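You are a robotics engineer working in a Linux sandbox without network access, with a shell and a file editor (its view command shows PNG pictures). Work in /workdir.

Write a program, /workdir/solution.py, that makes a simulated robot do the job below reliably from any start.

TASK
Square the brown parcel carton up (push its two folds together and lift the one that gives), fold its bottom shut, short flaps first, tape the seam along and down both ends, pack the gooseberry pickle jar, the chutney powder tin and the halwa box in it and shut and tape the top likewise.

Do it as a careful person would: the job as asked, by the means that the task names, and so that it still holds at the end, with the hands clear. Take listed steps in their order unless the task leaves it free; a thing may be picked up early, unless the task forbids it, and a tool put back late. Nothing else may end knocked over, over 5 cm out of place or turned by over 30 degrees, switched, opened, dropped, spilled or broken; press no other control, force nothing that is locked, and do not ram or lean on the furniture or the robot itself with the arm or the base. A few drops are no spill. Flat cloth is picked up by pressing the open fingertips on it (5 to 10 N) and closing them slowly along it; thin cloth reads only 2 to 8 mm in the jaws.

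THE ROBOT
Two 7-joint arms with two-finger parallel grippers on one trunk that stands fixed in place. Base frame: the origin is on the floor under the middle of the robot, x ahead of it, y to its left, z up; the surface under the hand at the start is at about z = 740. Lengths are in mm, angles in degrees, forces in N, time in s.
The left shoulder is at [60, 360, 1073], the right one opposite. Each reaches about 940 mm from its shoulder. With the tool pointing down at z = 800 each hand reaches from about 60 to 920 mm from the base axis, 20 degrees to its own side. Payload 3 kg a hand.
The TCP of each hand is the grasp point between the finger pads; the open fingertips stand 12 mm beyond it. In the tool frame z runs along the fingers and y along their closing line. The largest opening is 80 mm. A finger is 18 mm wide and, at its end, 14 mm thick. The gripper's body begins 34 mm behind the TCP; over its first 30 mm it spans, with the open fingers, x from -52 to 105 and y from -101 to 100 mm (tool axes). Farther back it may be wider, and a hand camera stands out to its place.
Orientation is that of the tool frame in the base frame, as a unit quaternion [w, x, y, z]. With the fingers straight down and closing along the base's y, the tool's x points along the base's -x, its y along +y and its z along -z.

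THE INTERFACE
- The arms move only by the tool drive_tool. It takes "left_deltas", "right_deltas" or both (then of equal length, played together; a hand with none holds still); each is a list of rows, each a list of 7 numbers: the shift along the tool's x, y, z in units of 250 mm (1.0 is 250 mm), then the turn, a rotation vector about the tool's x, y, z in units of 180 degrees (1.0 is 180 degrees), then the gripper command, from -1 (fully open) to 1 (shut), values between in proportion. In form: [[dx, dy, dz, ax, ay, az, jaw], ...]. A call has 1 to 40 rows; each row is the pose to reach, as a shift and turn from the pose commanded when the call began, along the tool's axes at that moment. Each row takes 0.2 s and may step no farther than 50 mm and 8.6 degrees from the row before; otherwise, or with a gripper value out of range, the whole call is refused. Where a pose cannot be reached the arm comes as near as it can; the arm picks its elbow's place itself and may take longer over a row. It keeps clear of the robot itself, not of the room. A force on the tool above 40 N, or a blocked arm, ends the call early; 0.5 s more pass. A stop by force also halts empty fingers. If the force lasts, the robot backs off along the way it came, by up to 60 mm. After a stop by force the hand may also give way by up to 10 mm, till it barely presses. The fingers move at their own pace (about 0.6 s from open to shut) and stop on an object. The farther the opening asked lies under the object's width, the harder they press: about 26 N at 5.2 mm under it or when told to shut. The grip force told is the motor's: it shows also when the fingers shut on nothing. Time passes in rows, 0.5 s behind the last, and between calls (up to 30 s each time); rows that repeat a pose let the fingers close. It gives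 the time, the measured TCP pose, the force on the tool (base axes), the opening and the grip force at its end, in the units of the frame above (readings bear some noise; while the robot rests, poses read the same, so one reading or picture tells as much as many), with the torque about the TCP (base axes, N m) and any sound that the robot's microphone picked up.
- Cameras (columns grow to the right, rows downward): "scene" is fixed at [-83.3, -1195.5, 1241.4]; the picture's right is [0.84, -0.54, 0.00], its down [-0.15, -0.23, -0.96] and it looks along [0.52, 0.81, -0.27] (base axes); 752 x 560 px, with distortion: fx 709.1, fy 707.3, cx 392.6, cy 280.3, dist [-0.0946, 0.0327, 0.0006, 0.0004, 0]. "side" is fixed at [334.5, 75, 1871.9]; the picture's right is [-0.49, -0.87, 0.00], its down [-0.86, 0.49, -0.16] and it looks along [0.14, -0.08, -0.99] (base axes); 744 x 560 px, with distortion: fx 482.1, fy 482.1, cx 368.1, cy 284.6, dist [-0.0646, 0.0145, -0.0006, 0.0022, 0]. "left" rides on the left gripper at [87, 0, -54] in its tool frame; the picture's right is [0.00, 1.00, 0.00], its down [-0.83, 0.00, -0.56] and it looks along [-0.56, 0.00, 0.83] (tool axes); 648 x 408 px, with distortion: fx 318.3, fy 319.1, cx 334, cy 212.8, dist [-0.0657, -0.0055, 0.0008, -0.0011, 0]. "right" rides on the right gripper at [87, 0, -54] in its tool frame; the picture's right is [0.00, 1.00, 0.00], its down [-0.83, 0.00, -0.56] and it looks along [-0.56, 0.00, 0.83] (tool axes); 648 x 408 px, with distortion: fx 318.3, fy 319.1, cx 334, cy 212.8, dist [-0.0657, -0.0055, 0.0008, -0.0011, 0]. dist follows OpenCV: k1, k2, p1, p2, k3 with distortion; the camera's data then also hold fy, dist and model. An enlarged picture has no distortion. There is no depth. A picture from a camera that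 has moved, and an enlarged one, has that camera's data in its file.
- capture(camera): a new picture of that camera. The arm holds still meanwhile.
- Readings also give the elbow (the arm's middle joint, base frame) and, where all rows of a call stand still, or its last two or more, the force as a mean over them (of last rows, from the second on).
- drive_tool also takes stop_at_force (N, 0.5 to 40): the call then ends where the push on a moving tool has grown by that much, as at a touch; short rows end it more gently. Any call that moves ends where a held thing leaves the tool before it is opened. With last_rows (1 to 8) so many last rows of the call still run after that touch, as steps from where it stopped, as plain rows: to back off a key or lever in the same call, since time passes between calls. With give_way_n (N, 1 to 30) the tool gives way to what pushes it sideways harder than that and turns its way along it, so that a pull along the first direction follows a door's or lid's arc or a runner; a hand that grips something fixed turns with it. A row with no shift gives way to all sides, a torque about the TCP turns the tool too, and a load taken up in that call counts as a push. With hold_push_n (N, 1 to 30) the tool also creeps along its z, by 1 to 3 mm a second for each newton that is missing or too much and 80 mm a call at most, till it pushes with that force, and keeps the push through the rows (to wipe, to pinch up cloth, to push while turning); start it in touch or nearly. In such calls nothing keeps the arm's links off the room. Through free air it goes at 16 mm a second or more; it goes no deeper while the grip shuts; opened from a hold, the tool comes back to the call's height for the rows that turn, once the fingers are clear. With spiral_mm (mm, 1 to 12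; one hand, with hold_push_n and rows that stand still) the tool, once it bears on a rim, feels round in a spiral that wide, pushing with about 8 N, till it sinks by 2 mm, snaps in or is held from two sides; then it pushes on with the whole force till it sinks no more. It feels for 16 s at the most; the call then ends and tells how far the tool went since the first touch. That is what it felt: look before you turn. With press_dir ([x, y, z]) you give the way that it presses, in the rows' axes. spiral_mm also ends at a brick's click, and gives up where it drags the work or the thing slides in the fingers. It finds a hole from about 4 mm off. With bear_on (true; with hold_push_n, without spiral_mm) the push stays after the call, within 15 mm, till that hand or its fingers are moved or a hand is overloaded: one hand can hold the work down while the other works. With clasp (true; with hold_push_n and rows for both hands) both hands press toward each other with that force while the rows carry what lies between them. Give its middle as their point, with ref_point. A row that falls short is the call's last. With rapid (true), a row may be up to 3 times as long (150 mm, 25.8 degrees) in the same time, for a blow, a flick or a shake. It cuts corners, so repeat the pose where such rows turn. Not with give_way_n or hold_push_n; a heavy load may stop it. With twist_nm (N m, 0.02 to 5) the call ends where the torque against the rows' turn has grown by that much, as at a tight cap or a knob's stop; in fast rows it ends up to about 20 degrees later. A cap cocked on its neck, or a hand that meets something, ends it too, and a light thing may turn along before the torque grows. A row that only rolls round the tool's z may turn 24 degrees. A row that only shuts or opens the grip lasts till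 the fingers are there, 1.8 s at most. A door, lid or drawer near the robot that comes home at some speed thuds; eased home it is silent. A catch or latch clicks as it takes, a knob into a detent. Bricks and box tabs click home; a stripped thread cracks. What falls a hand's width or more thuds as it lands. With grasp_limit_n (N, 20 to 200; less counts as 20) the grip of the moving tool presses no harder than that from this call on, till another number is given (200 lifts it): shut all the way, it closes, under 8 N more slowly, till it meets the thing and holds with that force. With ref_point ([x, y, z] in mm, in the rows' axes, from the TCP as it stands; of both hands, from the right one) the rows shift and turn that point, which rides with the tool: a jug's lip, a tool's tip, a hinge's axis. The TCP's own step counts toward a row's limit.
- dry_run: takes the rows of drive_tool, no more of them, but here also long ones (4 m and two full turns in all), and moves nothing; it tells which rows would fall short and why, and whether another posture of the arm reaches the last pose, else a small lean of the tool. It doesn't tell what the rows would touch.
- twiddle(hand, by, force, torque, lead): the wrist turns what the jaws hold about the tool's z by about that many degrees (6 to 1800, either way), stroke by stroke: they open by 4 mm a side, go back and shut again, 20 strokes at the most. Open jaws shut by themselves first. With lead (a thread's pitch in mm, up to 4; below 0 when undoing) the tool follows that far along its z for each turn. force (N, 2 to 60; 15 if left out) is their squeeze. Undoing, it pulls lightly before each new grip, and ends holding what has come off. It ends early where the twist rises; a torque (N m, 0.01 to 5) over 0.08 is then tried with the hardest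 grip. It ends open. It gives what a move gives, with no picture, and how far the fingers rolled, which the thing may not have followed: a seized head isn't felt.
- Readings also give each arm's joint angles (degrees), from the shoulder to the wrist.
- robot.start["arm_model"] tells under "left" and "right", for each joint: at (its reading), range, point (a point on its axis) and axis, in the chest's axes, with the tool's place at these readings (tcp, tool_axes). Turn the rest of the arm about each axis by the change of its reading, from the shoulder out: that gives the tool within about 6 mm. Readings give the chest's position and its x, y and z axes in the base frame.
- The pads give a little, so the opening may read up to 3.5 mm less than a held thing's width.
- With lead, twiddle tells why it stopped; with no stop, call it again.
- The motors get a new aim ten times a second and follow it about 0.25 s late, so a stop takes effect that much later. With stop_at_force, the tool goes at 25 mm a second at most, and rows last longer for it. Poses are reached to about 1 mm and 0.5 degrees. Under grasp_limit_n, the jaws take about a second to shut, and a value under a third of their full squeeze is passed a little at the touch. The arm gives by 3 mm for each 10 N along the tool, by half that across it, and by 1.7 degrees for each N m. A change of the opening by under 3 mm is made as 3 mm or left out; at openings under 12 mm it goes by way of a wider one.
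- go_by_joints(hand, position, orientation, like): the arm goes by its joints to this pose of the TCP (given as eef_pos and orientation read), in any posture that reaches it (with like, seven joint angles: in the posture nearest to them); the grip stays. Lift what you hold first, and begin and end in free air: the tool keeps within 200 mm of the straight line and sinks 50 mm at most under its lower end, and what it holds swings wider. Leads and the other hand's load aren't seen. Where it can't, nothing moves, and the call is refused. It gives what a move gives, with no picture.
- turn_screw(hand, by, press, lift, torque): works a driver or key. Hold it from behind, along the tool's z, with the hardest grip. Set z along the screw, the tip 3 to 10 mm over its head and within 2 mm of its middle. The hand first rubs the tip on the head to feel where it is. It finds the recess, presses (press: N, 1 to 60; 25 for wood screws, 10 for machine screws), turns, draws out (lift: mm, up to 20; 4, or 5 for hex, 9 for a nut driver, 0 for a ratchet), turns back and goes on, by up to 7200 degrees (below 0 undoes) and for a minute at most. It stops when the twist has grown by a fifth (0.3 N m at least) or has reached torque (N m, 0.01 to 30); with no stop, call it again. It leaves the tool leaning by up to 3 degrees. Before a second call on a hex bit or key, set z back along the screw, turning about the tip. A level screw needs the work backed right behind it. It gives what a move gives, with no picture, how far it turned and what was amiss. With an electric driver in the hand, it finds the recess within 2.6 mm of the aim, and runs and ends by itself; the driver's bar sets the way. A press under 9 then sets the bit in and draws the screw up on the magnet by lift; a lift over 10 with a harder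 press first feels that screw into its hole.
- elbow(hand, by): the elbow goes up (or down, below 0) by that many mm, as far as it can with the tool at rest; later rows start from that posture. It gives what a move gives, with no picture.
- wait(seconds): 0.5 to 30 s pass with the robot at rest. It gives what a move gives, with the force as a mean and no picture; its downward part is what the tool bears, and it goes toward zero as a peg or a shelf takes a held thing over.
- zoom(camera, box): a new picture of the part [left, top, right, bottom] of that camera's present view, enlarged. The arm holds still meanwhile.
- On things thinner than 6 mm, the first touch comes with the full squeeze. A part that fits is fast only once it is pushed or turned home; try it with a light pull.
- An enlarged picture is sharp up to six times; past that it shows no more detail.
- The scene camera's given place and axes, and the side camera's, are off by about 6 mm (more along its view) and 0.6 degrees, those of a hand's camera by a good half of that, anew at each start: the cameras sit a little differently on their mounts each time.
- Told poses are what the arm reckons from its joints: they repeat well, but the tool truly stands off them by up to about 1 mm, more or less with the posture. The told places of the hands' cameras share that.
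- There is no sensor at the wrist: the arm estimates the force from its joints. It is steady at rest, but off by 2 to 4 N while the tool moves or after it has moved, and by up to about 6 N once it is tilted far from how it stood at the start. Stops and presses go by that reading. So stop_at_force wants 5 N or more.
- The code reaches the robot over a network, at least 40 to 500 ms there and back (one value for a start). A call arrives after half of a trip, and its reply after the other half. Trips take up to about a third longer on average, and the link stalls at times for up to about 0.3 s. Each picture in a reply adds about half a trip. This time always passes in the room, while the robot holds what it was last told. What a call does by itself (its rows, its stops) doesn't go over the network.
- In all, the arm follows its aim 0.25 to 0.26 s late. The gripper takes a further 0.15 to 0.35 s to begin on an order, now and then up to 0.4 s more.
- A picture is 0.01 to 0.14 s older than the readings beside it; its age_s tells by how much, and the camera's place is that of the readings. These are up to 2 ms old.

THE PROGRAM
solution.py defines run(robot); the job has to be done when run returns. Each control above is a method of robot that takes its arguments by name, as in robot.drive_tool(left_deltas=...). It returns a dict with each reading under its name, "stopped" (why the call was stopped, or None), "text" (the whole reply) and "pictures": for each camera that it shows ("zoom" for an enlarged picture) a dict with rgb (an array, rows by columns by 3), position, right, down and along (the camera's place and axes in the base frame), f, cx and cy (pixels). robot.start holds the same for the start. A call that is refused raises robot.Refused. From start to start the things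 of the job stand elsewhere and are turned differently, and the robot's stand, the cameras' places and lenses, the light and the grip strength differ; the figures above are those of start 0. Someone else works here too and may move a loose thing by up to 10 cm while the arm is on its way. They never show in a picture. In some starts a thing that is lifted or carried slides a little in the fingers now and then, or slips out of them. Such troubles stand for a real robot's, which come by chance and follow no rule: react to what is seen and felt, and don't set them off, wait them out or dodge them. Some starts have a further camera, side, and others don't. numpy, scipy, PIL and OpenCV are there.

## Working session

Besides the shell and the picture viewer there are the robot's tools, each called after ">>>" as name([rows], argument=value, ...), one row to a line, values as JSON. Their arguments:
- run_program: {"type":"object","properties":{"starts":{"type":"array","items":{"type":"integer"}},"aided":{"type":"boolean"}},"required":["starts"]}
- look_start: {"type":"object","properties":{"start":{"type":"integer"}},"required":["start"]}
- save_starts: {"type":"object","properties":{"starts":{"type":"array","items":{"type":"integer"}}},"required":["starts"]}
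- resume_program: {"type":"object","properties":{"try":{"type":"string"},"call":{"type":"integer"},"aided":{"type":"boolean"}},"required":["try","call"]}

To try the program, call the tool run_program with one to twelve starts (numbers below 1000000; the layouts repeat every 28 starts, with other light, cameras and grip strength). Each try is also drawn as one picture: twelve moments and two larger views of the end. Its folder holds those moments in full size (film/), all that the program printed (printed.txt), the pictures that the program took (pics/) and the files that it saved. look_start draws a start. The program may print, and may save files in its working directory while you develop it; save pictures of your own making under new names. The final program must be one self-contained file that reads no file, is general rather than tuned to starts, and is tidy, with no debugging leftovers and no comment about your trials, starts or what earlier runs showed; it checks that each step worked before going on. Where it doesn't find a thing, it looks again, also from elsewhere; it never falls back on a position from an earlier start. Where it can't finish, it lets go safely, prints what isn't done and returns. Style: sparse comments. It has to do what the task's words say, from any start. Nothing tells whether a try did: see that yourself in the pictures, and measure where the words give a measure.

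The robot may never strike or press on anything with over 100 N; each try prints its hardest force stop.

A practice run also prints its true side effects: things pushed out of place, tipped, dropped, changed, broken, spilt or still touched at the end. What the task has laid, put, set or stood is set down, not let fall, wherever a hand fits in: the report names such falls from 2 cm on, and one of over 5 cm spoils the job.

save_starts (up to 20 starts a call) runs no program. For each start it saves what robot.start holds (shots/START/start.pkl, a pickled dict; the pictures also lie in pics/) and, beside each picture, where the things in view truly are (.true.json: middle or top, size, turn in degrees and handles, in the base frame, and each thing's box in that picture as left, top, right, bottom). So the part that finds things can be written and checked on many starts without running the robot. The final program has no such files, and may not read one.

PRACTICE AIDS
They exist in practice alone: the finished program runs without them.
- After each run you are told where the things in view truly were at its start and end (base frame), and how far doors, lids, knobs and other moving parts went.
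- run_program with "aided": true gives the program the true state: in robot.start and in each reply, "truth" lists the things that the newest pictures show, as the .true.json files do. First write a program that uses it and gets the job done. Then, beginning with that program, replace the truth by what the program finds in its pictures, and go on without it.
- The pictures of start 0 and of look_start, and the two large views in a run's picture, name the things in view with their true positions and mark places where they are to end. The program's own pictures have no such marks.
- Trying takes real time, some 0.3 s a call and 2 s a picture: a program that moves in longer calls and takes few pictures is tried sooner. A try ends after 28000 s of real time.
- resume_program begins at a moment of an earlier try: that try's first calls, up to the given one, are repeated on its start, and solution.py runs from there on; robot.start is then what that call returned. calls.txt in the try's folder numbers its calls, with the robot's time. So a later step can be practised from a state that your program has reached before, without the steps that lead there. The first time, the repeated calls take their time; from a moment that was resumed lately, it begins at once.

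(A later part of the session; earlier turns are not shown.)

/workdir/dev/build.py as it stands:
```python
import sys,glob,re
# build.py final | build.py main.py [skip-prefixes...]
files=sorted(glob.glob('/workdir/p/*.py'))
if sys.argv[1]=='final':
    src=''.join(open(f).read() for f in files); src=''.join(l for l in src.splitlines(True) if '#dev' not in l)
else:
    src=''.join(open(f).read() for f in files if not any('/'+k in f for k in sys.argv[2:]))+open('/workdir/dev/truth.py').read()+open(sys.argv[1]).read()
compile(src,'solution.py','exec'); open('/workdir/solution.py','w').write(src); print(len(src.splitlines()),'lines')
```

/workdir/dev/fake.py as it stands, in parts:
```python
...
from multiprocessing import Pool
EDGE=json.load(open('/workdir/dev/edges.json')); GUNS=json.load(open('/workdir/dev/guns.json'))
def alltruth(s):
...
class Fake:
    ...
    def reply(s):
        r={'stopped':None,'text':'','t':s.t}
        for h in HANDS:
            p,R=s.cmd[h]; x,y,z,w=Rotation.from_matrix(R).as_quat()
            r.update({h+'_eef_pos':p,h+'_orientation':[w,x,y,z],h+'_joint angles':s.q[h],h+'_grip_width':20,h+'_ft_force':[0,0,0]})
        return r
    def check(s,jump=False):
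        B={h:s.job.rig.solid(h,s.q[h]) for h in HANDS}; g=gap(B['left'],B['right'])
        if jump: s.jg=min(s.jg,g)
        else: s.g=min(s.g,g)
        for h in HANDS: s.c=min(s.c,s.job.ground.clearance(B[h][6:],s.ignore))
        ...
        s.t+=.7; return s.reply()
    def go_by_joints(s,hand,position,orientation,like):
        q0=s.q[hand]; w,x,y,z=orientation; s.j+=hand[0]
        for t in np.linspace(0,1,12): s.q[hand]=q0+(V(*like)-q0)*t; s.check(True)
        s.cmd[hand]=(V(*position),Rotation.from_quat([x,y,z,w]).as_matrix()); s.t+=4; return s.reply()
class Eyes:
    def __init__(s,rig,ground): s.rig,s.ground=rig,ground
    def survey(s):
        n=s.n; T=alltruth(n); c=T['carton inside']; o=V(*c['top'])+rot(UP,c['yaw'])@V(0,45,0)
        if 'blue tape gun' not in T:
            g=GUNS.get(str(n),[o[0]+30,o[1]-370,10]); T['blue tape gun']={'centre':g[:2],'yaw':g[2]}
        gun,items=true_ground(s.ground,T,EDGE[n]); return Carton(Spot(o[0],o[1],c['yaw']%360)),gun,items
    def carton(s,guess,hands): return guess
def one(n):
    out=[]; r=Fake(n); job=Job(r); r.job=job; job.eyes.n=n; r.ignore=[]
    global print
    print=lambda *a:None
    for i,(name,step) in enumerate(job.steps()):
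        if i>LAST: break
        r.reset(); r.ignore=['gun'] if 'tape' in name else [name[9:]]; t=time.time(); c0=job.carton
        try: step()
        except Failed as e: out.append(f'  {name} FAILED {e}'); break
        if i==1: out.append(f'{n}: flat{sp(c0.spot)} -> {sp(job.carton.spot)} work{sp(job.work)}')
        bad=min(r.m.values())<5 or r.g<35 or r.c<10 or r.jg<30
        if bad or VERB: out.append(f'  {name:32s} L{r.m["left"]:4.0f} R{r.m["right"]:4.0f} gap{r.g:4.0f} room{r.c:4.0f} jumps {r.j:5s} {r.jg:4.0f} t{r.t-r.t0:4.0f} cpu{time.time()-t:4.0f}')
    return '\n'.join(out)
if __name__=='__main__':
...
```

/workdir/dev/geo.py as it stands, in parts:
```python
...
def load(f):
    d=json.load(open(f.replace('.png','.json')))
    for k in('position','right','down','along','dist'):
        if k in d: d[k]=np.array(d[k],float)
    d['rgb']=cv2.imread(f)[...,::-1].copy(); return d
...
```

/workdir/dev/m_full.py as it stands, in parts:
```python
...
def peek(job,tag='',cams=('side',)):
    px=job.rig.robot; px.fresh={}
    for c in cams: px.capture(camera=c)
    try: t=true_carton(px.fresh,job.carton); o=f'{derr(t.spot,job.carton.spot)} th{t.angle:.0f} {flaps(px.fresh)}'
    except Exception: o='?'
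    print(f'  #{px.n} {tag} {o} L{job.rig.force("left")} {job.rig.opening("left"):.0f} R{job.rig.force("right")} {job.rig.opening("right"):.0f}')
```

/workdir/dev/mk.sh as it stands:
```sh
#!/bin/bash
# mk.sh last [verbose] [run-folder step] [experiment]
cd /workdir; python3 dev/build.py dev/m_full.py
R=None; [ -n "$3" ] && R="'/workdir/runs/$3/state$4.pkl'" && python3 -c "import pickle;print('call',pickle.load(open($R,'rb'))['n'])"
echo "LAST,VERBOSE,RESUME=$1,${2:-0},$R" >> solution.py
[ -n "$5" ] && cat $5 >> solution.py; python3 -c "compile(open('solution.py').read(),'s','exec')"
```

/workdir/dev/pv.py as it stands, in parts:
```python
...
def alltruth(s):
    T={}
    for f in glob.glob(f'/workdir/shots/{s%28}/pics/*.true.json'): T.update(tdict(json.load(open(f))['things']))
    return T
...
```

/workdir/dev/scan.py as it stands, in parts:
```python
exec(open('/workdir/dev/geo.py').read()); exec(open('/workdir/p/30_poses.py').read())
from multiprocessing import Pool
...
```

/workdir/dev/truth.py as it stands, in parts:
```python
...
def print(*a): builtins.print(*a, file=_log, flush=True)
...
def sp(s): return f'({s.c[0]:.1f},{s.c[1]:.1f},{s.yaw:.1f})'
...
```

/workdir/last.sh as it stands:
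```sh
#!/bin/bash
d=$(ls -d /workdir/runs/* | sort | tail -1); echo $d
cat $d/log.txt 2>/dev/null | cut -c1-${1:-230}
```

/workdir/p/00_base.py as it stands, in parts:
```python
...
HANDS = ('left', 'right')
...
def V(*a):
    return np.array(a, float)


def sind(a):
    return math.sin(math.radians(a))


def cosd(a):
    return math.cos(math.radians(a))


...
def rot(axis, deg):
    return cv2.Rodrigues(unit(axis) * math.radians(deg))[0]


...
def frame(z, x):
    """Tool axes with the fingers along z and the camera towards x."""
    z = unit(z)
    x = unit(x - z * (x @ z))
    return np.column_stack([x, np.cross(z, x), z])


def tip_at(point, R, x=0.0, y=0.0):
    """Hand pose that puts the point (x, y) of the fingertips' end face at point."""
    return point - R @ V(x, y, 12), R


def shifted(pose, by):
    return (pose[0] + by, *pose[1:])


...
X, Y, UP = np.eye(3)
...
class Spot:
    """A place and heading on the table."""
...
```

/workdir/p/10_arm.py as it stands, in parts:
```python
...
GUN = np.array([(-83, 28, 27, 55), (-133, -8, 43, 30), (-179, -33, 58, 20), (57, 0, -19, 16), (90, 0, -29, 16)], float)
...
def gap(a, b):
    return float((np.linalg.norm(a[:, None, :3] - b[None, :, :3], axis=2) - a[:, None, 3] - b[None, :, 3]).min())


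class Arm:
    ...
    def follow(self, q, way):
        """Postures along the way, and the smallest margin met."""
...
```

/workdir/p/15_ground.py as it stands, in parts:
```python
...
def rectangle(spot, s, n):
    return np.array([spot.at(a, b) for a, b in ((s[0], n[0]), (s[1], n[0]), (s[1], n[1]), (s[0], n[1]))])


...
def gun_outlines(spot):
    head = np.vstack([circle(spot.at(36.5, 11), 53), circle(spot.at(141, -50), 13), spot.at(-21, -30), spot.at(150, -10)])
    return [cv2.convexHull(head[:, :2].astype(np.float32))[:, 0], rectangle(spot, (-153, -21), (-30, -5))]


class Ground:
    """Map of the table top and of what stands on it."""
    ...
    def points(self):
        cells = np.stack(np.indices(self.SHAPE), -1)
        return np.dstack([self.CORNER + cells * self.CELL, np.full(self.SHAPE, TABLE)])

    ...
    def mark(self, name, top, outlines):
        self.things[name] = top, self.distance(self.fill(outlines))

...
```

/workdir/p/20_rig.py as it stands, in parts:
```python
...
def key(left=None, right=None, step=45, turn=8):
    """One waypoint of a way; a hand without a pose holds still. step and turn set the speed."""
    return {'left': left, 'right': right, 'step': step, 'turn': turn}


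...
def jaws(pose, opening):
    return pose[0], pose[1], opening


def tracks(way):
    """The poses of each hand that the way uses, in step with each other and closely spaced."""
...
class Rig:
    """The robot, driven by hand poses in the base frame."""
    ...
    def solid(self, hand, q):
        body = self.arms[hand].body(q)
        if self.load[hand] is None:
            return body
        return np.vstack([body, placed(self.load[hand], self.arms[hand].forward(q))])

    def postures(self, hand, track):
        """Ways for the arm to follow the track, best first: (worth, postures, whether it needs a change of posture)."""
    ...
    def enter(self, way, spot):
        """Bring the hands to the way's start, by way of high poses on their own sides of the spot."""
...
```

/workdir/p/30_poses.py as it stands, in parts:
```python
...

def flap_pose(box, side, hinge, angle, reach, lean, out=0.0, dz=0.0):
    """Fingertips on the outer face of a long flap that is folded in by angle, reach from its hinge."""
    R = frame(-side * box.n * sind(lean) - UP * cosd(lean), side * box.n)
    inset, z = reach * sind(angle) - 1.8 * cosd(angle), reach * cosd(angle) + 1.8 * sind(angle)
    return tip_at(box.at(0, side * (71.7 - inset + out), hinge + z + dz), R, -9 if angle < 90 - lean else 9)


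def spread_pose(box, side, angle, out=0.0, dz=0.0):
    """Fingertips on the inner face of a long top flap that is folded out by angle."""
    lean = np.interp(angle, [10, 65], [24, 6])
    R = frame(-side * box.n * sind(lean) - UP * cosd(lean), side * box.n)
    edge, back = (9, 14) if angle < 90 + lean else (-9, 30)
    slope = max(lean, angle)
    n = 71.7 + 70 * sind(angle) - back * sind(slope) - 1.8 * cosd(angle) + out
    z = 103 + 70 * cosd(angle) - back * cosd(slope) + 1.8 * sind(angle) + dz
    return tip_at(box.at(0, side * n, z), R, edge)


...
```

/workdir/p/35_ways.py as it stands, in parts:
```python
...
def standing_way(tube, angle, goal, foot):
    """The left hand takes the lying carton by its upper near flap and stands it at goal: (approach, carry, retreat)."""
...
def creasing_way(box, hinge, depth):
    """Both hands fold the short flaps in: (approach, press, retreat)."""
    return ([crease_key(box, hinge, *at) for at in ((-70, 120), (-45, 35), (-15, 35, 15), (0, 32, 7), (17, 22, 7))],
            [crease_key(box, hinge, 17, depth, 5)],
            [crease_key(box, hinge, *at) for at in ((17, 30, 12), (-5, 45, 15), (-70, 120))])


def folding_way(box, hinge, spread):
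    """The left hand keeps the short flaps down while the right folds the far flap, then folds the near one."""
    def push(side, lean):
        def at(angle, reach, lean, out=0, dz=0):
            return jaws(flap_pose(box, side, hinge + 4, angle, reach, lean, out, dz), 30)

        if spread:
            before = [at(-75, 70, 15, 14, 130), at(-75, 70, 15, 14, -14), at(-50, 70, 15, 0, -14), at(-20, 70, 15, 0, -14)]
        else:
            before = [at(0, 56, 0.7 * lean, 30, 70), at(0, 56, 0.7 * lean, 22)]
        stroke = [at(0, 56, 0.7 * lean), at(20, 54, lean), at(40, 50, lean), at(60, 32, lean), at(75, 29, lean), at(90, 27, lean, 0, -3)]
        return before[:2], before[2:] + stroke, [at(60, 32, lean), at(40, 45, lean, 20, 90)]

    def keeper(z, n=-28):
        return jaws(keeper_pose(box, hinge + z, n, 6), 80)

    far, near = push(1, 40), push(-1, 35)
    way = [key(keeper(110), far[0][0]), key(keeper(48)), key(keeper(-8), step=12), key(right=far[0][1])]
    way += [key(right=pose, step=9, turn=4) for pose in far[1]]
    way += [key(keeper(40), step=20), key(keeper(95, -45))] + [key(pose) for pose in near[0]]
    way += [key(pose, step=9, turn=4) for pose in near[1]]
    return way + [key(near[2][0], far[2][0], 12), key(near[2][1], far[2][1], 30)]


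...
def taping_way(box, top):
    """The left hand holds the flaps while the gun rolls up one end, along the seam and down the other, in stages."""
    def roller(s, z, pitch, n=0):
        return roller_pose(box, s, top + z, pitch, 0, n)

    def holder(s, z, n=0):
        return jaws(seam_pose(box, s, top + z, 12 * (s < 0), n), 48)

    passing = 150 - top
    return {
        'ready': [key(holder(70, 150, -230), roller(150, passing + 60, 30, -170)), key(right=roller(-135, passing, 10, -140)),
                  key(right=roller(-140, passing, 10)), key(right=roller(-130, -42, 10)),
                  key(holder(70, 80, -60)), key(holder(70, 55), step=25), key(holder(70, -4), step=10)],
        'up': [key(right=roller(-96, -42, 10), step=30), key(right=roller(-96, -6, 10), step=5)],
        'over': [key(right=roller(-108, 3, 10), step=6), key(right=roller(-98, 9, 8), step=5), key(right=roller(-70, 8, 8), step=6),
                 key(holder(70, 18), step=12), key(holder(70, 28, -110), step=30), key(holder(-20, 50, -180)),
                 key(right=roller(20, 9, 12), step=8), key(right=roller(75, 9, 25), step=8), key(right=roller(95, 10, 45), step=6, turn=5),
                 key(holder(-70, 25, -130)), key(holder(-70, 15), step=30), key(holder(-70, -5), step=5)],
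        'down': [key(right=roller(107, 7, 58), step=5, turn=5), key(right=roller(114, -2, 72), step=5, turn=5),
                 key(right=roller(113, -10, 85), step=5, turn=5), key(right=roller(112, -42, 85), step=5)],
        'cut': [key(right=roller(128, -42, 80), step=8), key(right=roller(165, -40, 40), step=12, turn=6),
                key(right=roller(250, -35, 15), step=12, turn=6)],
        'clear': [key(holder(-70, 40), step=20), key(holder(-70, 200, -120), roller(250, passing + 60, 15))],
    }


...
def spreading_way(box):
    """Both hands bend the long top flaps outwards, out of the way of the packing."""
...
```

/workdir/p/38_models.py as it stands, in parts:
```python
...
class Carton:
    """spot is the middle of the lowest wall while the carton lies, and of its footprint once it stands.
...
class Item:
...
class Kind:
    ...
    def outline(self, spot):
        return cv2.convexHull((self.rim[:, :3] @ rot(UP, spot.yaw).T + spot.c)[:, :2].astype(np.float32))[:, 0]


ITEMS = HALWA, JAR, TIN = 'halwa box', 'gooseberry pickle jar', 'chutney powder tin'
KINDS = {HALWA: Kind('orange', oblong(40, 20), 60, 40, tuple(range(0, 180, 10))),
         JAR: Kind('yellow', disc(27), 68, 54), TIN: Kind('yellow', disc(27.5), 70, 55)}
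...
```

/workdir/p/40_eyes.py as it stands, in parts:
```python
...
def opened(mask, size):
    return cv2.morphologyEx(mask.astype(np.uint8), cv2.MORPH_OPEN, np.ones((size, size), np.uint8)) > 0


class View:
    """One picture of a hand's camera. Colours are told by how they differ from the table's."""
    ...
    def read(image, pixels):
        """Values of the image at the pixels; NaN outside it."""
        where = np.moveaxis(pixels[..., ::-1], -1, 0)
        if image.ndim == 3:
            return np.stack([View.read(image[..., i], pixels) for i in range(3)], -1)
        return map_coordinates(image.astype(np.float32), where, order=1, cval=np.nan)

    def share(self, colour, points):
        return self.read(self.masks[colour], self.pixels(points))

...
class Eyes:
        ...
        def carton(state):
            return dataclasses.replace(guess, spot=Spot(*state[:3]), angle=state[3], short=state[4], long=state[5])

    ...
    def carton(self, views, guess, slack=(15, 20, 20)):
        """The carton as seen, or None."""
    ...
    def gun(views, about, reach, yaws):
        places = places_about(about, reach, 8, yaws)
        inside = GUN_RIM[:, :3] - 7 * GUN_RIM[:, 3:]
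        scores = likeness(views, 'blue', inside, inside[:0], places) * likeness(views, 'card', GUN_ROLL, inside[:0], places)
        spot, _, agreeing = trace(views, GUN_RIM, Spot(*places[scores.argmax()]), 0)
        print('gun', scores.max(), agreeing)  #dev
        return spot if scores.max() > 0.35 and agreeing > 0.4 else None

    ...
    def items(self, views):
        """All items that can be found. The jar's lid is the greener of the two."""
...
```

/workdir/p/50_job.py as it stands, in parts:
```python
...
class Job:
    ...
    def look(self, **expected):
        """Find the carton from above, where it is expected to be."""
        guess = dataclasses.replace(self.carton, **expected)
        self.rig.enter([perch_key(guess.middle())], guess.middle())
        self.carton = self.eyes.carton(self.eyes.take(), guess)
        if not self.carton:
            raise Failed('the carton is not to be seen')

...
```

```bash
cd /workdir; python3 - <<'EOF'
p='p/30_poses.py'; s=open(p).read()
i=s.index("def flap_pose"); j=s.index("def spread_pose")
s=s[:i]+'''def flap_pose(box, side, hinge, angle, reach, lean, x, back=0.0):
    """The fingers touch a long flap that is folded in by angle, reach from its hinge, at x and back from their ends."""
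    R = frame(-side * box.n * sind(lean) - UP * cosd(lean), side * box.n)
    inset, z = reach * sind(angle) - 1.8 * cosd(angle), reach * cosd(angle) + 1.8 * sind(angle)
    return tip_at(box.at(0, side * (71.7 - inset), hinge + z) + R[:, 2] * back, R, x)


'''+s[j:]
open(p,'w').write(s)
p='p/35_ways.py'; s=open(p).read()
i=s.index("    def push(side, lean):"); j=s.index("    def keeper(z")
s=s[:i]+'''    def push(side, lean):
        def at(angle, reach, lean, x, back=0, out=0, dz=0):
            return jaws(shifted(flap_pose(box, side, hinge + 4, angle, reach, lean, x, back), side * box.n * out + UP * dz), 30)

        if spread:
            before = [at(-75, 70, 15, -9, 14, 14, 130), at(-75, 70, 15, -9, 14, 14), at(-50, 70, 15, -9, 14), at(-25, 70, 15, -9, 14),
                      at(-8, 70, 25, -9, 2), at(10, 70, lean, -3)]
        else:
            before = [at(0, 70, lean, 3, 0, 30, 70), at(0, 70, lean, 3, 0, 22), at(0, 70, lean, 3), at(15, 70, lean, 0)]
        stroke = [at(30, 70, lean, -2), at(45, 70, lean, -3), at(60, 46, lean, 9), at(75, 35, lean, 9), at(90, 28, lean, 9, dz=-2)]
        return before[:2], before[2:] + stroke, [at(60, 35, lean, 9), at(40, 45, lean, -9, 0, 20, 90)]

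'''+s[j:]
s=s.replace("far, near = push(1, 40), push(-1, 35)","far, near = push(1, 40), push(-1, 38)")
open(p,'w').write(s)
EOF
cat > dev/x.py <<'EOF'
def fl(self):
    box,hinge,rig=self.carton.spot,self.carton.hinge,self.rig
    way=folding_way(box,hinge,False); rig.enter(way,box)
    for a,b in ((1,6),(6,7),(7,8),(8,11),(11,17),(17,18),(18,19),(19,22),(22,30)):
        rig.follow(way[a:b]); peek(self,b)
    self.look(long=46,short=55)
Job.fold_long=fl
EOF
dev/mk.sh 9 1 060_start21 6 dev/x.py
```

```text
1435 lines
call 48
```

>>> resume_program(try="060_start21", call=48, aided=true)

```text
start 21: the program ran to its end; ended at 203 s after 34 calls; force stops 1, the hardest at 49 N; side effects: parcel gun is still touched; picture: runs/064_start21/film.png
truly, at the start (base frame, mm): brown parcel carton middle [490.0, -10.0, 742.0], turned -90.0 degrees; gooseberry pickle jar middle [606.0, 249.0, 782.0], turned 59.0 degrees; brown parcel carton inside top [445.0, -10.0, 813.0], turned -90.0 degrees; chutney powder tin middle [529.0, 295.0, 783.0], turned 59.0 degrees; halwa box middle [452.0, 341.0, 778.0], turned 59.0 degrees; brown parcel carton back wall middle [490.0, -150.0, 751.0], turned to 178.0 degrees (shut 90.0, open 0.0); brown parcel carton left wall middle [490.0, 20.0, 748.0], turned to 2.0 degrees (shut 90.0, open 0.0); brown parcel carton back bottom flap middle [404.0, -150.0, 751.0], turned to 0.0 degrees (shut 90.0, open 0.0); brown parcel carton right wall middle [490.0, -180.0, 744.0], turned to 2.0 degrees (shut 90.0, open 0.0); brown parcel carton front bottom flap middle [404.0, -10.0, 742.0], turned to 0.0 degrees (shut 90.0, open 0.0); brown parcel carton back top flap middle [576.0, -150.0, 751.0], turned to 0.0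 degrees (shut 90.0, open 0.0); brown parcel carton left bottom flap middle [408.0, 20.0, 748.0], turned to 0.0 degrees (shut 90.0, open 0.0); brown parcel carton front top flap middle [576.0, -10.0, 742.0], turned to 0.0 degrees (shut 90.0, open 0.0); brown parcel carton right bottom flap middle [408.0, -180.0, 744.0], turned to -0.0 degrees (shut 90.0, open 0.0); brown parcel carton left top flap middle [572.0, 20.0, 748.0], turned to 0.0 degrees (shut 90.0, open 0.0); food board middle [529.0, 295.0, 744.0], turned 59.0 degrees
truly, at the end (base frame, mm): brown parcel carton middle [400.0, -99.0, 861.0], turned -98.0 degrees; gooseberry pickle jar middle [606.0, 249.0, 782.0], turned 59.0 degrees; brown parcel carton inside top [471.0, -109.0, 906.0], turned -98.0 degrees; chutney powder tin middle [529.0, 295.0, 783.0], turned 59.0 degrees; halwa box middle [452.0, 341.0, 778.0], turned 59.0 degrees; blue tape gun middle [286.0, -233.0, 1095.0], turned 83.0 degrees; brown parcel carton front bottom flap middle [425.0, -102.0, 938.0], turned to 44.5 degrees (shut 90.0, open 0.0); brown parcel carton right bottom flap middle [462.0, -178.0, 909.0], turned to 88.6 degrees (shut 90.0, open 0.0); brown parcel carton left bottom flap middle [478.0, -46.0, 909.0], turned to 88.5 degrees (shut 90.0, open 0.0); brown parcel carton back bottom flap middle [513.0, -122.0, 934.0], turned to 52.1 degrees (shut 90.0, open 0.0); brown parcel carton right wall middle [456.0, -213.0, 861.0], turned to 87.3 degrees (shut 90.0, open 0.0); brown parcel carton front top flap middle [401.0, -99.0, 775.0], turned to 1.3 degrees (shut 90.0, open 0.0); brown parcel carton left wall middle [485.0, -11.0, 861.0], turned to 87.3 degrees (shut 90.0, open 0.0); brown parcel carton back wall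 middle [541.0, -126.0, 861.0], turned to 92.7 degrees (shut 90.0, open 0.0); brown parcel carton right top flap middle [456.0, -213.0, 779.0], turned to -0.0 degrees (shut 90.0, open 0.0); brown parcel carton left top flap middle [485.0, -11.0, 779.0], turned to -0.2 degrees (shut 90.0, open 0.0)
truly, parts that move: brown parcel carton back wall turns from 90 (shut) to 0 (open) degrees: 178 at the start, 92.7 to 178 on the way, 92.7 at the end; brown parcel carton left wall turns from 90 (shut) to 0 (open) degrees: 2 at the start, 2 to 87.3 on the way, 87.3 at the end; brown parcel carton back bottom flap turns from 90 (shut) to 0 (open) degrees: 0 at the start, -0.9 to 90.1 on the way, 52.1 at the end; brown parcel carton right wall turns from 90 (shut) to 0 (open) degrees: 2 at the start, 2 to 87.3 on the way, 87.3 at the end; brown parcel carton front bottom flap turns from 90 (shut) to 0 (open) degrees: 0 at the start, -1.4 to 90.1 on the way, 44.5 at the end; brown parcel carton back top flap turns from 90 (shut) to 0 (open) degrees: 0 at the start, 0 to 4.9 on the way, 1.9 at the end; brown parcel carton left bottom flap turns from 90 (shut) to 0 (open) degrees: 0 at the start, 0 to 100 on the way, 88.5 at the end; brown parcel carton front top flap turns from 90 (shut) to 0 (open) degrees: 0 at the start, -0.7 to 1.9 on the way, 1.3 at the end
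```

```bash
cd /workdir; ./last.sh
```

```text
/workdir/runs/064_start21
== 6 fold the long bottom flaps #48 t0 real0
   #49 t150 drive  17 L[ 1.5 -0.6  0.7] 79 R[-1.2  0.2 -0.7] 30  
   #50 t154 drive  14 L[-2.4 -2.3  5.4] 80 R[3.7 1.1 3.6] 30  
  #51 6 (-9.0,-3.4,-0.7) th87 bb=12 bt=0 fb=-1 ft=2 lb=100 lt=-0 rb=108 rt=-0 L[-2.4 -2.3  5.4] 80 R[3.7 1.1 3.6] 30
   #52 t155 drive  2 L[-1.5 -2.7  5.2] 80 R[0.9 2.3 9.9] 30  
  #53 7 (-9.1,-2.9,-0.6) th87 bb=26 bt=0 fb=-1 ft=1 lb=100 lt=-0 rb=108 rt=-0 L[-1.5 -2.7  5.2] 80 R[0.9 2.3 9.9] 30
   #54 t156 drive  3 L[-1.5 -2.9  5.4] 80 R[0.7 3.5 5.8] 30  
  #55 8 (-9.1,-2.8,-0.5) th87 bb=43 bt=1 fb=-1 ft=1 lb=100 lt=-0 rb=108 rt=-0 L[-1.5 -2.9  5.4] 80 R[0.7 3.5 5.8] 30
   #56 t158 drive  7 L[ 2.9 -2.9  6. ] 79 R[-5.3  3.2  8. ] 30  
  #57 11 (-9.1,-0.7,-0.6) th87 bb=90 bt=3 fb=-1 ft=-1 lb=100 lt=-0 rb=108 rt=-0 L[ 2.9 -2.9  6. ] 79 R[-5.3  3.2  8. ] 30
   #58 t162 drive  17 L[-4.   1.2  7.1] 30 R[1.4 1.6 5.9] 30  
  #59 17 (-8.4,2.7,-0.7) th87 bb=90 bt=5 fb=14 ft=-0 lb=90 lt=-0 rb=90 rt=-0 L[-4.   1.2  7.1] 30 R[1.4 1.6 5.9] 30
   #60 t164 drive  2 L[-1.2  0.2 10.4] 30 R[0.5 1.3 6.1] 30  
  #61 18 (-8.4,2.2,-0.7) th87 bb=90 bt=4 fb=28 ft=0 lb=90 lt=-0 rb=90 rt=-0 L[-1.2  0.2 10.4] 30 R[0.5 1.3 6.1] 30
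   #62 t165 drive  3 L[-0.7 -0.2  7. ] 30 R[-0.1  1.6  6.7] 30  
  #63 19 (-8.4,2.2,-0.7) th87 bb=90 bt=4 fb=44 ft=0 lb=90 lt=-0 rb=90 rt=-0 L[-0.7 -0.2  7. ] 30 R[-0.1  1.6  6.7] 30
   #64 t167 drive  7 L[ 7.3 -2.8 12.1] 30 R[-5.   1.3  8.1] 30  
  #65 22 (-8.2,-0.0,-0.8) th87 bb=90 bt=3 fb=90 ft=2 lb=90 lt=-0 rb=90 rt=-0 L[ 7.3 -2.8 12.1] 30 R[-5.   1.3  8.1] 30
   #66 t169 drive  6 L[-0.3 -0.7  0.2] 30 R[ 0.5 -0.1 -0.5] 30  
  #67 30 (-8.3,1.3,-0.1) th87 bb=52 bt=2 fb=44 ft=1 lb=88 lt=-0 rb=89 rt=-0 L[-0.3 -0.7  0.2] 30 R[ 0.5 -0.1 -0.5] 30
   #68 t173 drive  13 L[ 0.1 -0.7 -2.1] 30 R[ 0.9  1.4 -1. ] 30  
  #71 fit (471.3,-111.5,261.8) th86 up s59 l47 q0.88 from(9.0,-2.1,0.1) err(-0.7,0.8,0.0) true th87 up bb=52 fb=44 lb=88 rb=89
== 7 tape the bottom #71 t174 real53
   #72 t180 go_by right 0 L[-1.   0.3 -0.3] 30 R[-0.1  2.7 -1.3] 30  
   #73 t181 drive  4 L[-1.6 -1.2  0.6] 30 R[0.4 1.2 0.6] 60  
gun 0.9381895065307617 0.9032258064516129
  #75 gun (520.1,-380.7,9.4) (0.0,-0.8,-0.6)
   #76 t184 drive  4 L[ 0.3  0.4 -1.4] 30 R[0.2 1.6 0.2] 60  
gun 0.3464051384994704 0.9387755102040817
  #78 gun None None
   #79 t192 drive  23 L[ 0.5  0.2 -0.1] 30 R[ 0.6  0.6 -4.9] 22  
   #80 t197 go_by left 0 L[ 1.5 -0.8  1.8] 30 R[-0.3 -0.6 -6.4] 22  
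   #81 t202 drive  18 L[-0.3  1.   1.3] 48 R[-0.3  1.7 -3.3] 22  
   #82 t203 drive  28 L[ 2.1  3.1 -0.6] 48 R[-1.3 -2.  -4.5] 22  stopped in row 4 (right hand): the force on the tool passed its limit at 49 N (the readings are from after the stop); the commanded pose is now the measured one
64, in tape
    self.rig.follow(way)
    ~~~~~~~~~~~~~~~^^^^^
  File "solution.py", line 339, in follow
    return all(self.drive({h: own[i:i + 40] for h, own in rows.items()}, options) for i in range(0, total, 40))
  File "solution.py", line 339, in <genexpr>
    return all(self.drive({h: own[i:i + 40] for h, own in rows.items()}, options) for i in range(0, total, 40))
               ~~~~~~~~~~^^^^^^^^^^^^^^^^^^^^^^^^^^^^^^^^^^^^^^^^^^^^^^^^^^^^^^^^
  File "solution.py", line 357, in drive
    raise Blocked(why)
<run_path>.Blocked: stopped in row 4 (right hand): the force on the tool passed its limit at 49 N (the readings are from after the stop); the commanded pose is now the measured one

== end #82 t203 real98
```

```bash
cd /workdir; export OMP_NUM_THREADS=1; cat > dev/v2.py <<'EOF'
exec(open('/workdir/dev/pv.py').read())
print0=print; print=lambda *a:None
out={}
for n in range(28):
    st=pickle.load(open(f'shots/{n}/start.pkl','rb')); T=alltruth(n)
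    W=[View(k,p,np.zeros(6)) for k,p in st['pictures'].items() if k in('scene','side','right','left')]
    g=Ground(); P=g.points()
    free=opened(np.any([v.share('table',P)>.9 for v in W if v.hand in('scene',)],0),5)
    k,lab,stt,_=cv2.connectedComponentsWithStats(free.astype(np.uint8)); free=lab==1+np.argmax(stt[1:,4])
    pts=P[free]; edge=np.percentile(pts[pts[:,1]<-350][:,0],.5); right=np.percentile(pts[:,1],.3)
    x=T.get('blue tape gun'); gun=Eyes.gun([v for v in W if v.hand!='left'],Spot(580,-480,0),200,range(-32,49,8))
    lf=[T[k]['centre'] for k in T if 'leaflet' in k]
    print0(n,[v.hand[:2] for v in W],f'edge {edge:.0f} right {right:.0f}',lf,x and (x['centre'][:2],x['yaw']),gun and sp(gun))
    out[n]=dict(edge=edge,right=right,gun=[*x['centre'][:2],x['yaw']] if x else gun and [*gun.c[:2],gun.yaw])
json.dump(out,open('dev/edges.json','w'))
EOF
python3 dev/v2.py
```

```text
0 ['sc', 'ri', 'le', 'si'] edge 288 right -704 [[834.0, -346.0, 873.0]] ([518.0, -354.0], 17.0) None
1 ['sc', 'ri', 'le', 'si'] edge 516 right -356 [[758.0, -527.0, 873.0]] ([460.0, -538.0], 10.0) None
2 ['sc', 'ri', 'le', 'si'] edge 392 right -808 [] ([597.0, -544.0], 13.0) (593.6,-546.2,15.6)
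3 ['sc', 'ri', 'le', 'si'] edge 356 right -880 [] ([568.0, -503.0], 22.0) (572.5,-494.9,15.7)
4 ['sc', 'ri', 'le', 'si'] edge 388 right -680 [] ([594.0, -433.0], 13.0) None
5 ['sc', 'ri', 'le', 'si'] edge 388 right -724 [] ([581.0, -390.0], 9.0) None
6 ['sc', 'ri', 'le', 'si'] edge 292 right -824 [] None None
7 ['sc', 'ri', 'le', 'si'] edge 400 right -744 [] ([619.0, -463.0], -13.0) None
8 ['sc', 'ri', 'le', 'si'] edge 408 right -736 [] ([620.0, -380.0], 10.0) (620.5,-375.3,10.0)
9 ['sc', 'ri', 'le', 'si'] edge 392 right -776 [] None None
10 ['sc', 'ri', 'le', 'si'] edge 396 right -784 [] ([617.0, -482.0], 24.0) None
11 ['sc', 'ri', 'le', 'si'] edge 764 right -364 [] None None
12 ['sc', 'ri', 'le', 'si'] edge 328 right -336 [] ([513.0, -588.0], 9.0) None
13 ['sc', 'ri', 'le', 'si'] edge 444 right -804 [] ([655.0, -458.0], 7.0) None
14 ['sc', 'ri', 'le', 'si'] edge 380 right -560 [] ([570.0, -580.0], 10.0) None
15 ['sc', 'ri', 'le', 'si'] edge 396 right -724 [] None (620.2,-439.7,6.1)
16 ['sc', 'ri', 'le', 'si'] edge 340 right -840 [] ([567.0, -530.0], 35.0) None
17 ['sc', 'ri', 'le', 'si'] edge 404 right -820 [] None (613.3,-552.6,4.5)
18 ['sc', 'ri', 'le', 'si'] edge 356 right -760 [] None (562.7,-484.9,6.5)
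19 ['sc', 'ri', 'le', 'si'] edge 508 right -664 [] ([720.0, -380.0], 10.0) None
20 ['sc', 'ri', 'le', 'si'] edge 448 right -784 [] ([666.0, -485.0], 27.0) None
21 ['sc', 'ri', 'le', 'si'] edge 312 right -648 [] None None
22 ['sc', 'ri', 'le', 'si'] edge 344 right -780 [] ([550.0, -429.0], 11.0) None
23 ['sc', 'ri', 'le', 'si'] edge 356 right -820 [] ([570.0, -530.0], 10.0) None
24 ['sc', 'ri', 'le', 'si'] edge 448 right -792 [] None None
25 ['sc', 'ri', 'le', 'si'] edge 440 right -860 [] ([641.0, -523.0], 6.0) None
26 ['sc', 'ri', 'le', 'si'] edge 484 right -824 [] None (713.4,-532.8,8.7)
27 ['sc', 'ri', 'le', 'si'] edge 356 right -748 [[855.0, -381.0, 873.0]] ([554.0, -439.0], 9.0) None
```

```bash
cd /workdir; export OMP_NUM_THREADS=1; python3 - <<'EOF'
import json
E=json.load(open('dev/edges.json'))
for n,(e,r) in {1:(250,-885),11:(396,-690),12:(305,-870),14:(360,-870)}.items(): E[str(n)].update(edge=e,right=r)
for n,g in {6:(494,-535,19),9:(593,-505,10),11:(599,-422,1),21:(520,-380,9),24:(690,-500,10)}.items(): E[str(n)]['gun']=g
json.dump(E,open('dev/edges.json','w'))
import pickle,numpy as np
g=pickle.load(open('runs/060_start21/state1.pkl','rb'))['job']['ground']['d']
r,c=np.nonzero(g['table']<0); print(100+4*r.min(),-900+4*c.min(),100+4*r.max(),-900+4*c.max())
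s=open('dev/fake.py').read()
s=s.replace("EDGE=json.load(open('/workdir/dev/edges.json')); GUNS=json.load(open('/workdir/dev/guns.json'))","EDGE=json.load(open('/workdir/dev/edges.json')); G21=pickle.load(open('/workdir/runs/060_start21/state1.pkl','rb'))['job']['ground']['d']")
i=s.index("class Eyes:"); j=s.index("def one(n)")
s=s[:i]+'''class Eyes:
    def __init__(s,rig,ground): s.rig,s.ground=rig,ground
    def setup(s,n):
        T=alltruth(n); c=T['carton inside']; o=V(*c['top'])+rot(UP,c['yaw'])@V(0,45,0); e=EDGE[str(n)]
        s.c=Carton(Spot(o[0],o[1],c['yaw']%360)); s.g=Spot(*e['gun']); s.i={k:Item(Spot(*T[k]['centre'][:2],T[k]['yaw']),T[k]['foot_top_z'][1]-740) for k in ITEMS}
        s.sh=(round((e['edge']-EDGE['21']['edge'])/4),round((e['right']-EDGE['21']['right'])/4)); b=T[TIN]
        m=(V(*T[JAR]['centre'])+V(*T[HALWA]['centre'])+V(*T[TIN]['centre']))/3; s.board=Spot(m[0],m[1],b['yaw'])
    def take(s,hands=HANDS): return []
    def seek_carton(s,*a): return s.c
    def fit_carton(s,v,guess,*a,**k): return guess,1
    def carton(s,v,guess,*a,**k): return guess
    def gun(s,v,about,reach,*a,**k): return s.g if reach>200 else about
    def items(s,v): return dict(s.i)
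    def item(s,v,name,*a,**k): return s.i[name]
    def map_table(s,v,carton,gun,items):
        from scipy.ndimage import shift
        g=s.ground; mv=lambda f:shift(f,s.sh,order=0,mode='nearest'); g.table=mv(G21['table'])
        for k in('tall','high'): g.things[k]=G21['things'][k][0],mv(G21['things'][k][1])
        g.mark('gun',58,gun_outlines(gun)); g.mark('low',8,[rectangle(s.board,(-55,55),(-135,135))])
        for name,item in items.items(): g.mark(name,item.top,[KINDS[name].outline(item.spot)])
'''+s[j:]
s=s.replace("job.eyes.n=n;","job.eyes.setup(n);")
s=s.replace("    def go_by_joints","    def wait(s,seconds): s.t+=seconds; return s.reply()\n    def go_by_joints")
s=s.replace("else: s.g=min(s.g,g)","elif g<s.g: s.g=g; s.at=f'{s.cmd[\"left\"][0].round()}{s.cmd[\"right\"][0].round()}'")
s=s.replace("cpu{time.time()-t:4.0f}')","cpu{time.time()-t:4.0f} {r.at if r.g<35 else \"\"}')")
open('dev/fake.py','w').write(s)
EOF
time python3 dev/fake.py -v 21 19 2>&1 | cut -c1-170
```

```text
304 -672 1004 524
  find the things                  L  24 R  16 gap 172 room 999 jumps        999 t   6 cpu   2 
21: flat(490.0,-10.0,270.0) -> (490.0,-10.0,270.0) work(470.0,-120.0,262.0)
  make room for the carton         L  99 R  99 gap 999 room 999 jumps        999 t   0 cpu   6 
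  push the carton open             L   3 R   7 gap 128 room  22 jumps rlr    150 t  34 cpu   2 
  square the carton                L   5 R  24 gap 134 room  37 jumps ll     142 t  32 cpu   1 
  stand the carton on its top      L  16 R  39 gap  48 room 166 jumps        999 t  15 cpu   1 
  fold the short bottom flaps      L  30 R  20 gap 131 room 136 jumps rr     226 t  26 cpu   1 
  fold the long bottom flaps       L  32 R  40 gap   7 room 105 jumps        999 t  21 cpu   1 [ 441. -116.  912.][ 503. -125.  970.]
  tape the bottom                  L   9 R  13 gap -26 room  46 jumps rr     140 t  77 cpu   3 [ 232. -157. 1076.][ 311. -138. 1106.]
  turn the carton over             L  32 R  17 gap 146 room  22 jumps lrlr   146 t  33 cpu   1 
  stand the carton on its bottom   L  10 R  40 gap  91 room 158 jumps        999 t  15 cpu   1 
  spread the top flaps             L  26 R  40 gap  36 room  97 jumps        999 t  17 cpu   1 
  pack the halwa box               L  16 R  40 gap  67 room  18 jumps        999 t  26 cpu   1 
  pack the gooseberry pickle jar   L  31 R  40 gap 139 room  23 jumps        999 t  25 cpu   1 
  pack the chutney powder tin      L  15 R  40 gap  77 room  55 jumps        999 t  26 cpu   1 
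  fold the short top flaps         L  39 R  20 gap 139 room 106 jumps rr     152 t  26 cpu   1 
  fold the long top flaps          L  35 R  40 gap  10 room  56 jumps        999 t  26 cpu   1 [ 441. -116.  843.][ 503. -125.  895.]
  tape the top                     L   9 R  12 gap -59 room  26 jumps r      137 t  76 cpu   2 [ 232. -157. 1007.][ 291. -224. 1118.]
  find the things                  L  28 R  23 gap 126 room 999 jumps        999 t   6 cpu   2 
19: flat(697.2,-31.6,259.0) -> (620.0,-20.0,262.0) work(620.0,-150.0,200.0)
  make room for the carton         L  61 R  50 gap 131 room 125 jumps        999 t  13 cpu   6 
  push the carton open             L  17 R  11 gap 116 room  43 jumps rr     159 t  34 cpu   1 
  square the carton                L  21 R  41 gap 134 room  58 jumps        999 t  28 cpu   1 
  stand the carton on its top      L -87 R  60 gap  98 room 139 jumps ll     123 t  21 cpu   1 
  fold the short bottom flaps FAILED no posture reaches the work
real	0m24.731s
user	0m35.757s
sys	0m0.098s
```

```bash
cd /workdir; export OMP_NUM_THREADS=1; python3 - <<'EOF'
p='p/35_ways.py'; s=open(p).read()
i=s.index("        'ready': ["); j=s.index("        'up': [")
s=s[:i]+'''        'ready': [key(holder(-430, 300 - top, -200), roller(150, passing + 60, 30, -170)), key(right=roller(-135, passing, 10, -140)),
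                  key(right=roller(-140, passing, 10)), key(right=roller(-130, -42, 10)), key(holder(-200, 300 - top, -240)),
                  key(holder(40, 110, -200)), key(holder(70, 80, -60)), key(holder(70, 55), step=25), key(holder(70, -4), step=10)],
'''+s[j:]
open(p,'w').write(s)
EOF
cat > dev/s5.py <<'EOF'
exec(open('/workdir/dev/fake.py').read().split("if __name__")[0])
def rate(a):
    x,y,yaw=a; r=Fake(21); g=Ground(); rig=Rig(r,g); b=Spot(x,y,yaw); o=[]
    lying=Spot(min(max(x+10,480),620),-140,268)
    W={'stand':sum(standing_way(lying,62,b,121),[]),'cre':sum(creasing_way(b,168,-7),[]),'cre2':sum(creasing_way(b,99,-7),[]),'fold':folding_way(b,168,False),'fold2':folding_way(b,99,True),
       'spread':spreading_way(b),'tape':sum(taping_way(b,174).values(),[]),'tape2':sum(taping_way(b,106).values(),[])}
    for k,w in W.items():
        if ONLY and k not in ONLY: continue
        rig.load['right']=GUN if 'tape' in k else None
        tr=tracks(w); ch={}
        for h in tr: ch[h]=[(rig.arms[h].follow(qs[0],tr[h])[1],[rig.solid(h,q) for q in qs]) for _,qs,_ in rig.postures(h,tr[h])] or [(-99,[])]
        if len(tr)==2:
            best=max(((l[0],rr[0],min([gap(p,q) for p,q in zip(l[1],rr[1])]or[0])) for l in ch['left'] for rr in ch['right']),key=lambda t:min(t[0],t[1],(t[2]-(0 if 'fold' in k else 25))/2)+.01*(t[0]+t[1]))
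            o.append(f'{k} {best[0]:3.0f},{best[1]:3.0f},g{best[2]:3.0f}')
        else: o.append(f'{k} {max(c[0] for c in ch["left"]):3.0f}')
    return f'{a} '+' '.join(o)
ONLY=sys.argv[2:]
with Pool(2) as p:
    for o in p.imap(rate,eval(sys.argv[1])): print(o,flush=True)
EOF
time python3 dev/s5.py "[(470,-120,262),(470,-180,262),(470,-80,262),(525,-150,250),(575,-175,236)]+[(600,y,a) for y in (-120,-170,-220) for a in (226,234,242)]"
```

```text
Traceback (most recent call last):
  File "/workdir/dev/s5.py", line 19, in <module>
    for o in p.imap(rate,eval(sys.argv[1])): print(o,flush=True)
                                             ~~~~~^^^^^^^^^^^^^^
TypeError: print() got an unexpected keyword argument 'flush'

real	0m7.506s
user	0m14.275s
sys	0m0.070s
```

```bash
cd /workdir; export OMP_NUM_THREADS=1; sed -i 's/print(o,flush=True)/print(o)/' dev/s5.py; time python3 dev/s5.py "[(470,-120,262),(470,-180,262),(470,-80,262),(525,-150,250),(575,-175,236)]+[(600,y,a) for y in (-120,-170,-220) for a in (226,234,242)]"
```

```text
(470, -120, 262) stand  50 cre  40, 20,g139 cre2  39, 20,g139 fold  39, 54,g  7 fold2  39, 59,g  7 spread  36, 56,g 36 tape   9, 39,g-47 tape2  10, 39,g-21
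(470, -180, 262) stand  46 cre  44, 21,g139 cre2  44, 22,g139 fold  41, 58,g  7 fold2  32, 58,g  7 spread  43, 51,g 36 tape   5, 38,g-42 tape2   7, 38,g-15
(470, -80, 262) stand  50 cre  37, 19,g139 cre2  37, 19,g139 fold  33, 50,g  7 fold2  31, 58,g  7 spread  38, 59,g 36 tape   8, 38,g-34 tape2   8, 38,g-23
(525, -150, 250) stand  36 cre  59, 19,g139 cre2  61, 19,g139 fold  43, 47,g  7 fold2  39, 57,g  7 spread  49, 62,g 36 tape -22, 33,g-34 tape2  23, 32,g-34
(575, -175, 236) stand -68 cre  41, 16,g139 cre2  43, 15,g139 fold  42, 43,g  7 fold2  27, 59,g  7 spread  57, 65,g 36 tape   9, 19,g -2 tape2  18, 19,g  3
(600, -120, 226) stand -17 cre -79, 17,g139 cre2 -26, 16,g139 fold  30, 46,g  7 fold2  28, 58,g  7 spread  51, 63,g 36 tape  27, -2,g -3 tape2  25, -2,g  2
(600, -120, 234) stand -16 cre  30, 18,g139 cre2  34, 18,g139 fold  43, 33,g  7 fold2  29, 51,g  7 spread  51, 58,g 36 tape  29,-76,g-75 tape2  24,-76,g-46
(600, -120, 242) stand  -5 cre  50, 24,g139 cre2  48, 24,g139 fold  43, 14,g  7 fold2  28, 42,g  7 spread  53, 52,g 36 tape  30,-123,g-44 tape2  12,-225,g-89
(600, -170, 226) stand -85 cre -109, 13,g122 cre2 -94, 19,g133 fold  38, 46,g  7 fold2  30, 59,g  7 spread  56, 64,g 36 tape  26, 12,g 16 tape2  32, 12,g 16
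(600, -170, 234) stand -94 cre  22, 19,g139 cre2  27, 18,g139 fold  45, 35,g  7 fold2  35, 53,g  7 spread  58, 61,g 36 tape  25,-42,g-40 tape2  25,-33,g-23
(600, -170, 242) stand -81 cre  45, 25,g139 cre2  45, 25,g139 fold  43, 19,g  7 fold2  33, 45,g  7 spread  59, 55,g 36 tape  23,-131,g-76 tape2  14,-131,g-79
(600, -220, 226) stand -185 cre -99, 14,g  0 cre2 -99, 14,g  0 fold  40, 45,g  7 fold2  37, 59,g  7 spread  53, 65,g 36 tape -10, 17,g 12 tape2  15, 17,g 14
(600, -220, 234) stand -181 cre  -3, 20,g139 cre2  12, 20,g139 fold  41, 34,g  7 fold2  41, 53,g  7 spread  56, 62,g 36 tape -22,-27,g  0 tape2 -19,-27,g  1
(600, -220, 242) stand -174 cre  40, 27,g139 cre2  40, 27,g139 fold  40, 20,g  7 fold2  39, 46,g  7 spread  58, 57,g 36 tape -62,-81,g-80 tape2 -72,-81,g-70
real	0m51.199s
user	1m41.041s
sys	0m0.095s
```

```bash
cd /workdir; export OMP_NUM_THREADS=1; cat > dev/s6.py <<'EOF'
exec(open('/workdir/dev/fake.py').read().split("if __name__")[0])
def rate(a):
    x,y,yaw=a; r=Fake(21); g=Ground(); rig=Rig(r,g); b=Spot(x,y,yaw); o=[]
    for top in (174,106):
        st=taping_way(b,top); w=[key(right=k['right']) for n in('up','over','down','cut') for k in st[n] if k['right']]
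        tr=tracks(w)['right']; P=rig.postures('right',tr)
        o.append(f"{max([rig.arms['right'].follow(qs[0],tr)[1] for _,qs,_ in P] or [-99]):4.0f}")
    return ''.join(o)
with Pool(2) as p:
    for x,y in ((470,-150),(530,-150),(600,-100),(600,-180),(600,-260)):
        A=(30,50,70,90,110,130,150,170,190,210,230); print((x,y),' |'.join(f'{a}:{o}' for a,o in zip(A,p.map(rate,[(x,y,a) for a in A]))))
EOF
time python3 dev/s6.py
```

```text
(470, -150) 30:-110-128 |50:  -8 -56 |70:   6   5 |90:  12  10 |110:  12  -3 |130:   9   2 |150: -17 -21 |170:-320 -64 |190: -68 -83 |210:   3   4 |230:  28  28
(530, -150) 30:-362-412 |50: -70 -87 |70:  16  15 |90:  21  17 |110:  12  -1 |130:  16   2 |150:  -3 -98 |170: -67 -70 |190: -97 -43 |210:  11  12 |230:  39  40
(600, -100) 30:-413-275 |50:-337-338 |70: -61 -82 |90:  29  22 |110:  12  -1 |130:  14   2 |150: -27 -65 |170: -10   1 |190: -10   2 |210:  18  22 |230:  13  21
(600, -180) 30:-227-344 |50:-126-109 |70:  26  21 |90:  20  10 |110:  13   0 |130:  13   1 |150: -24 -54 |170: -36 -25 |190:  -2   3 |210:  24  28 |230:  24  28
(600, -260) 30:-151-183 |50: -49 -59 |70:  28  23 |90:  14   2 |110:  18   1 |130:   5 -31 |150: -31 -30 |170: -89 -38 |190:   6   9 |210:  33  36 |230:  24  30
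real	0m22.173s
user	0m39.731s
sys	0m0.150s
```

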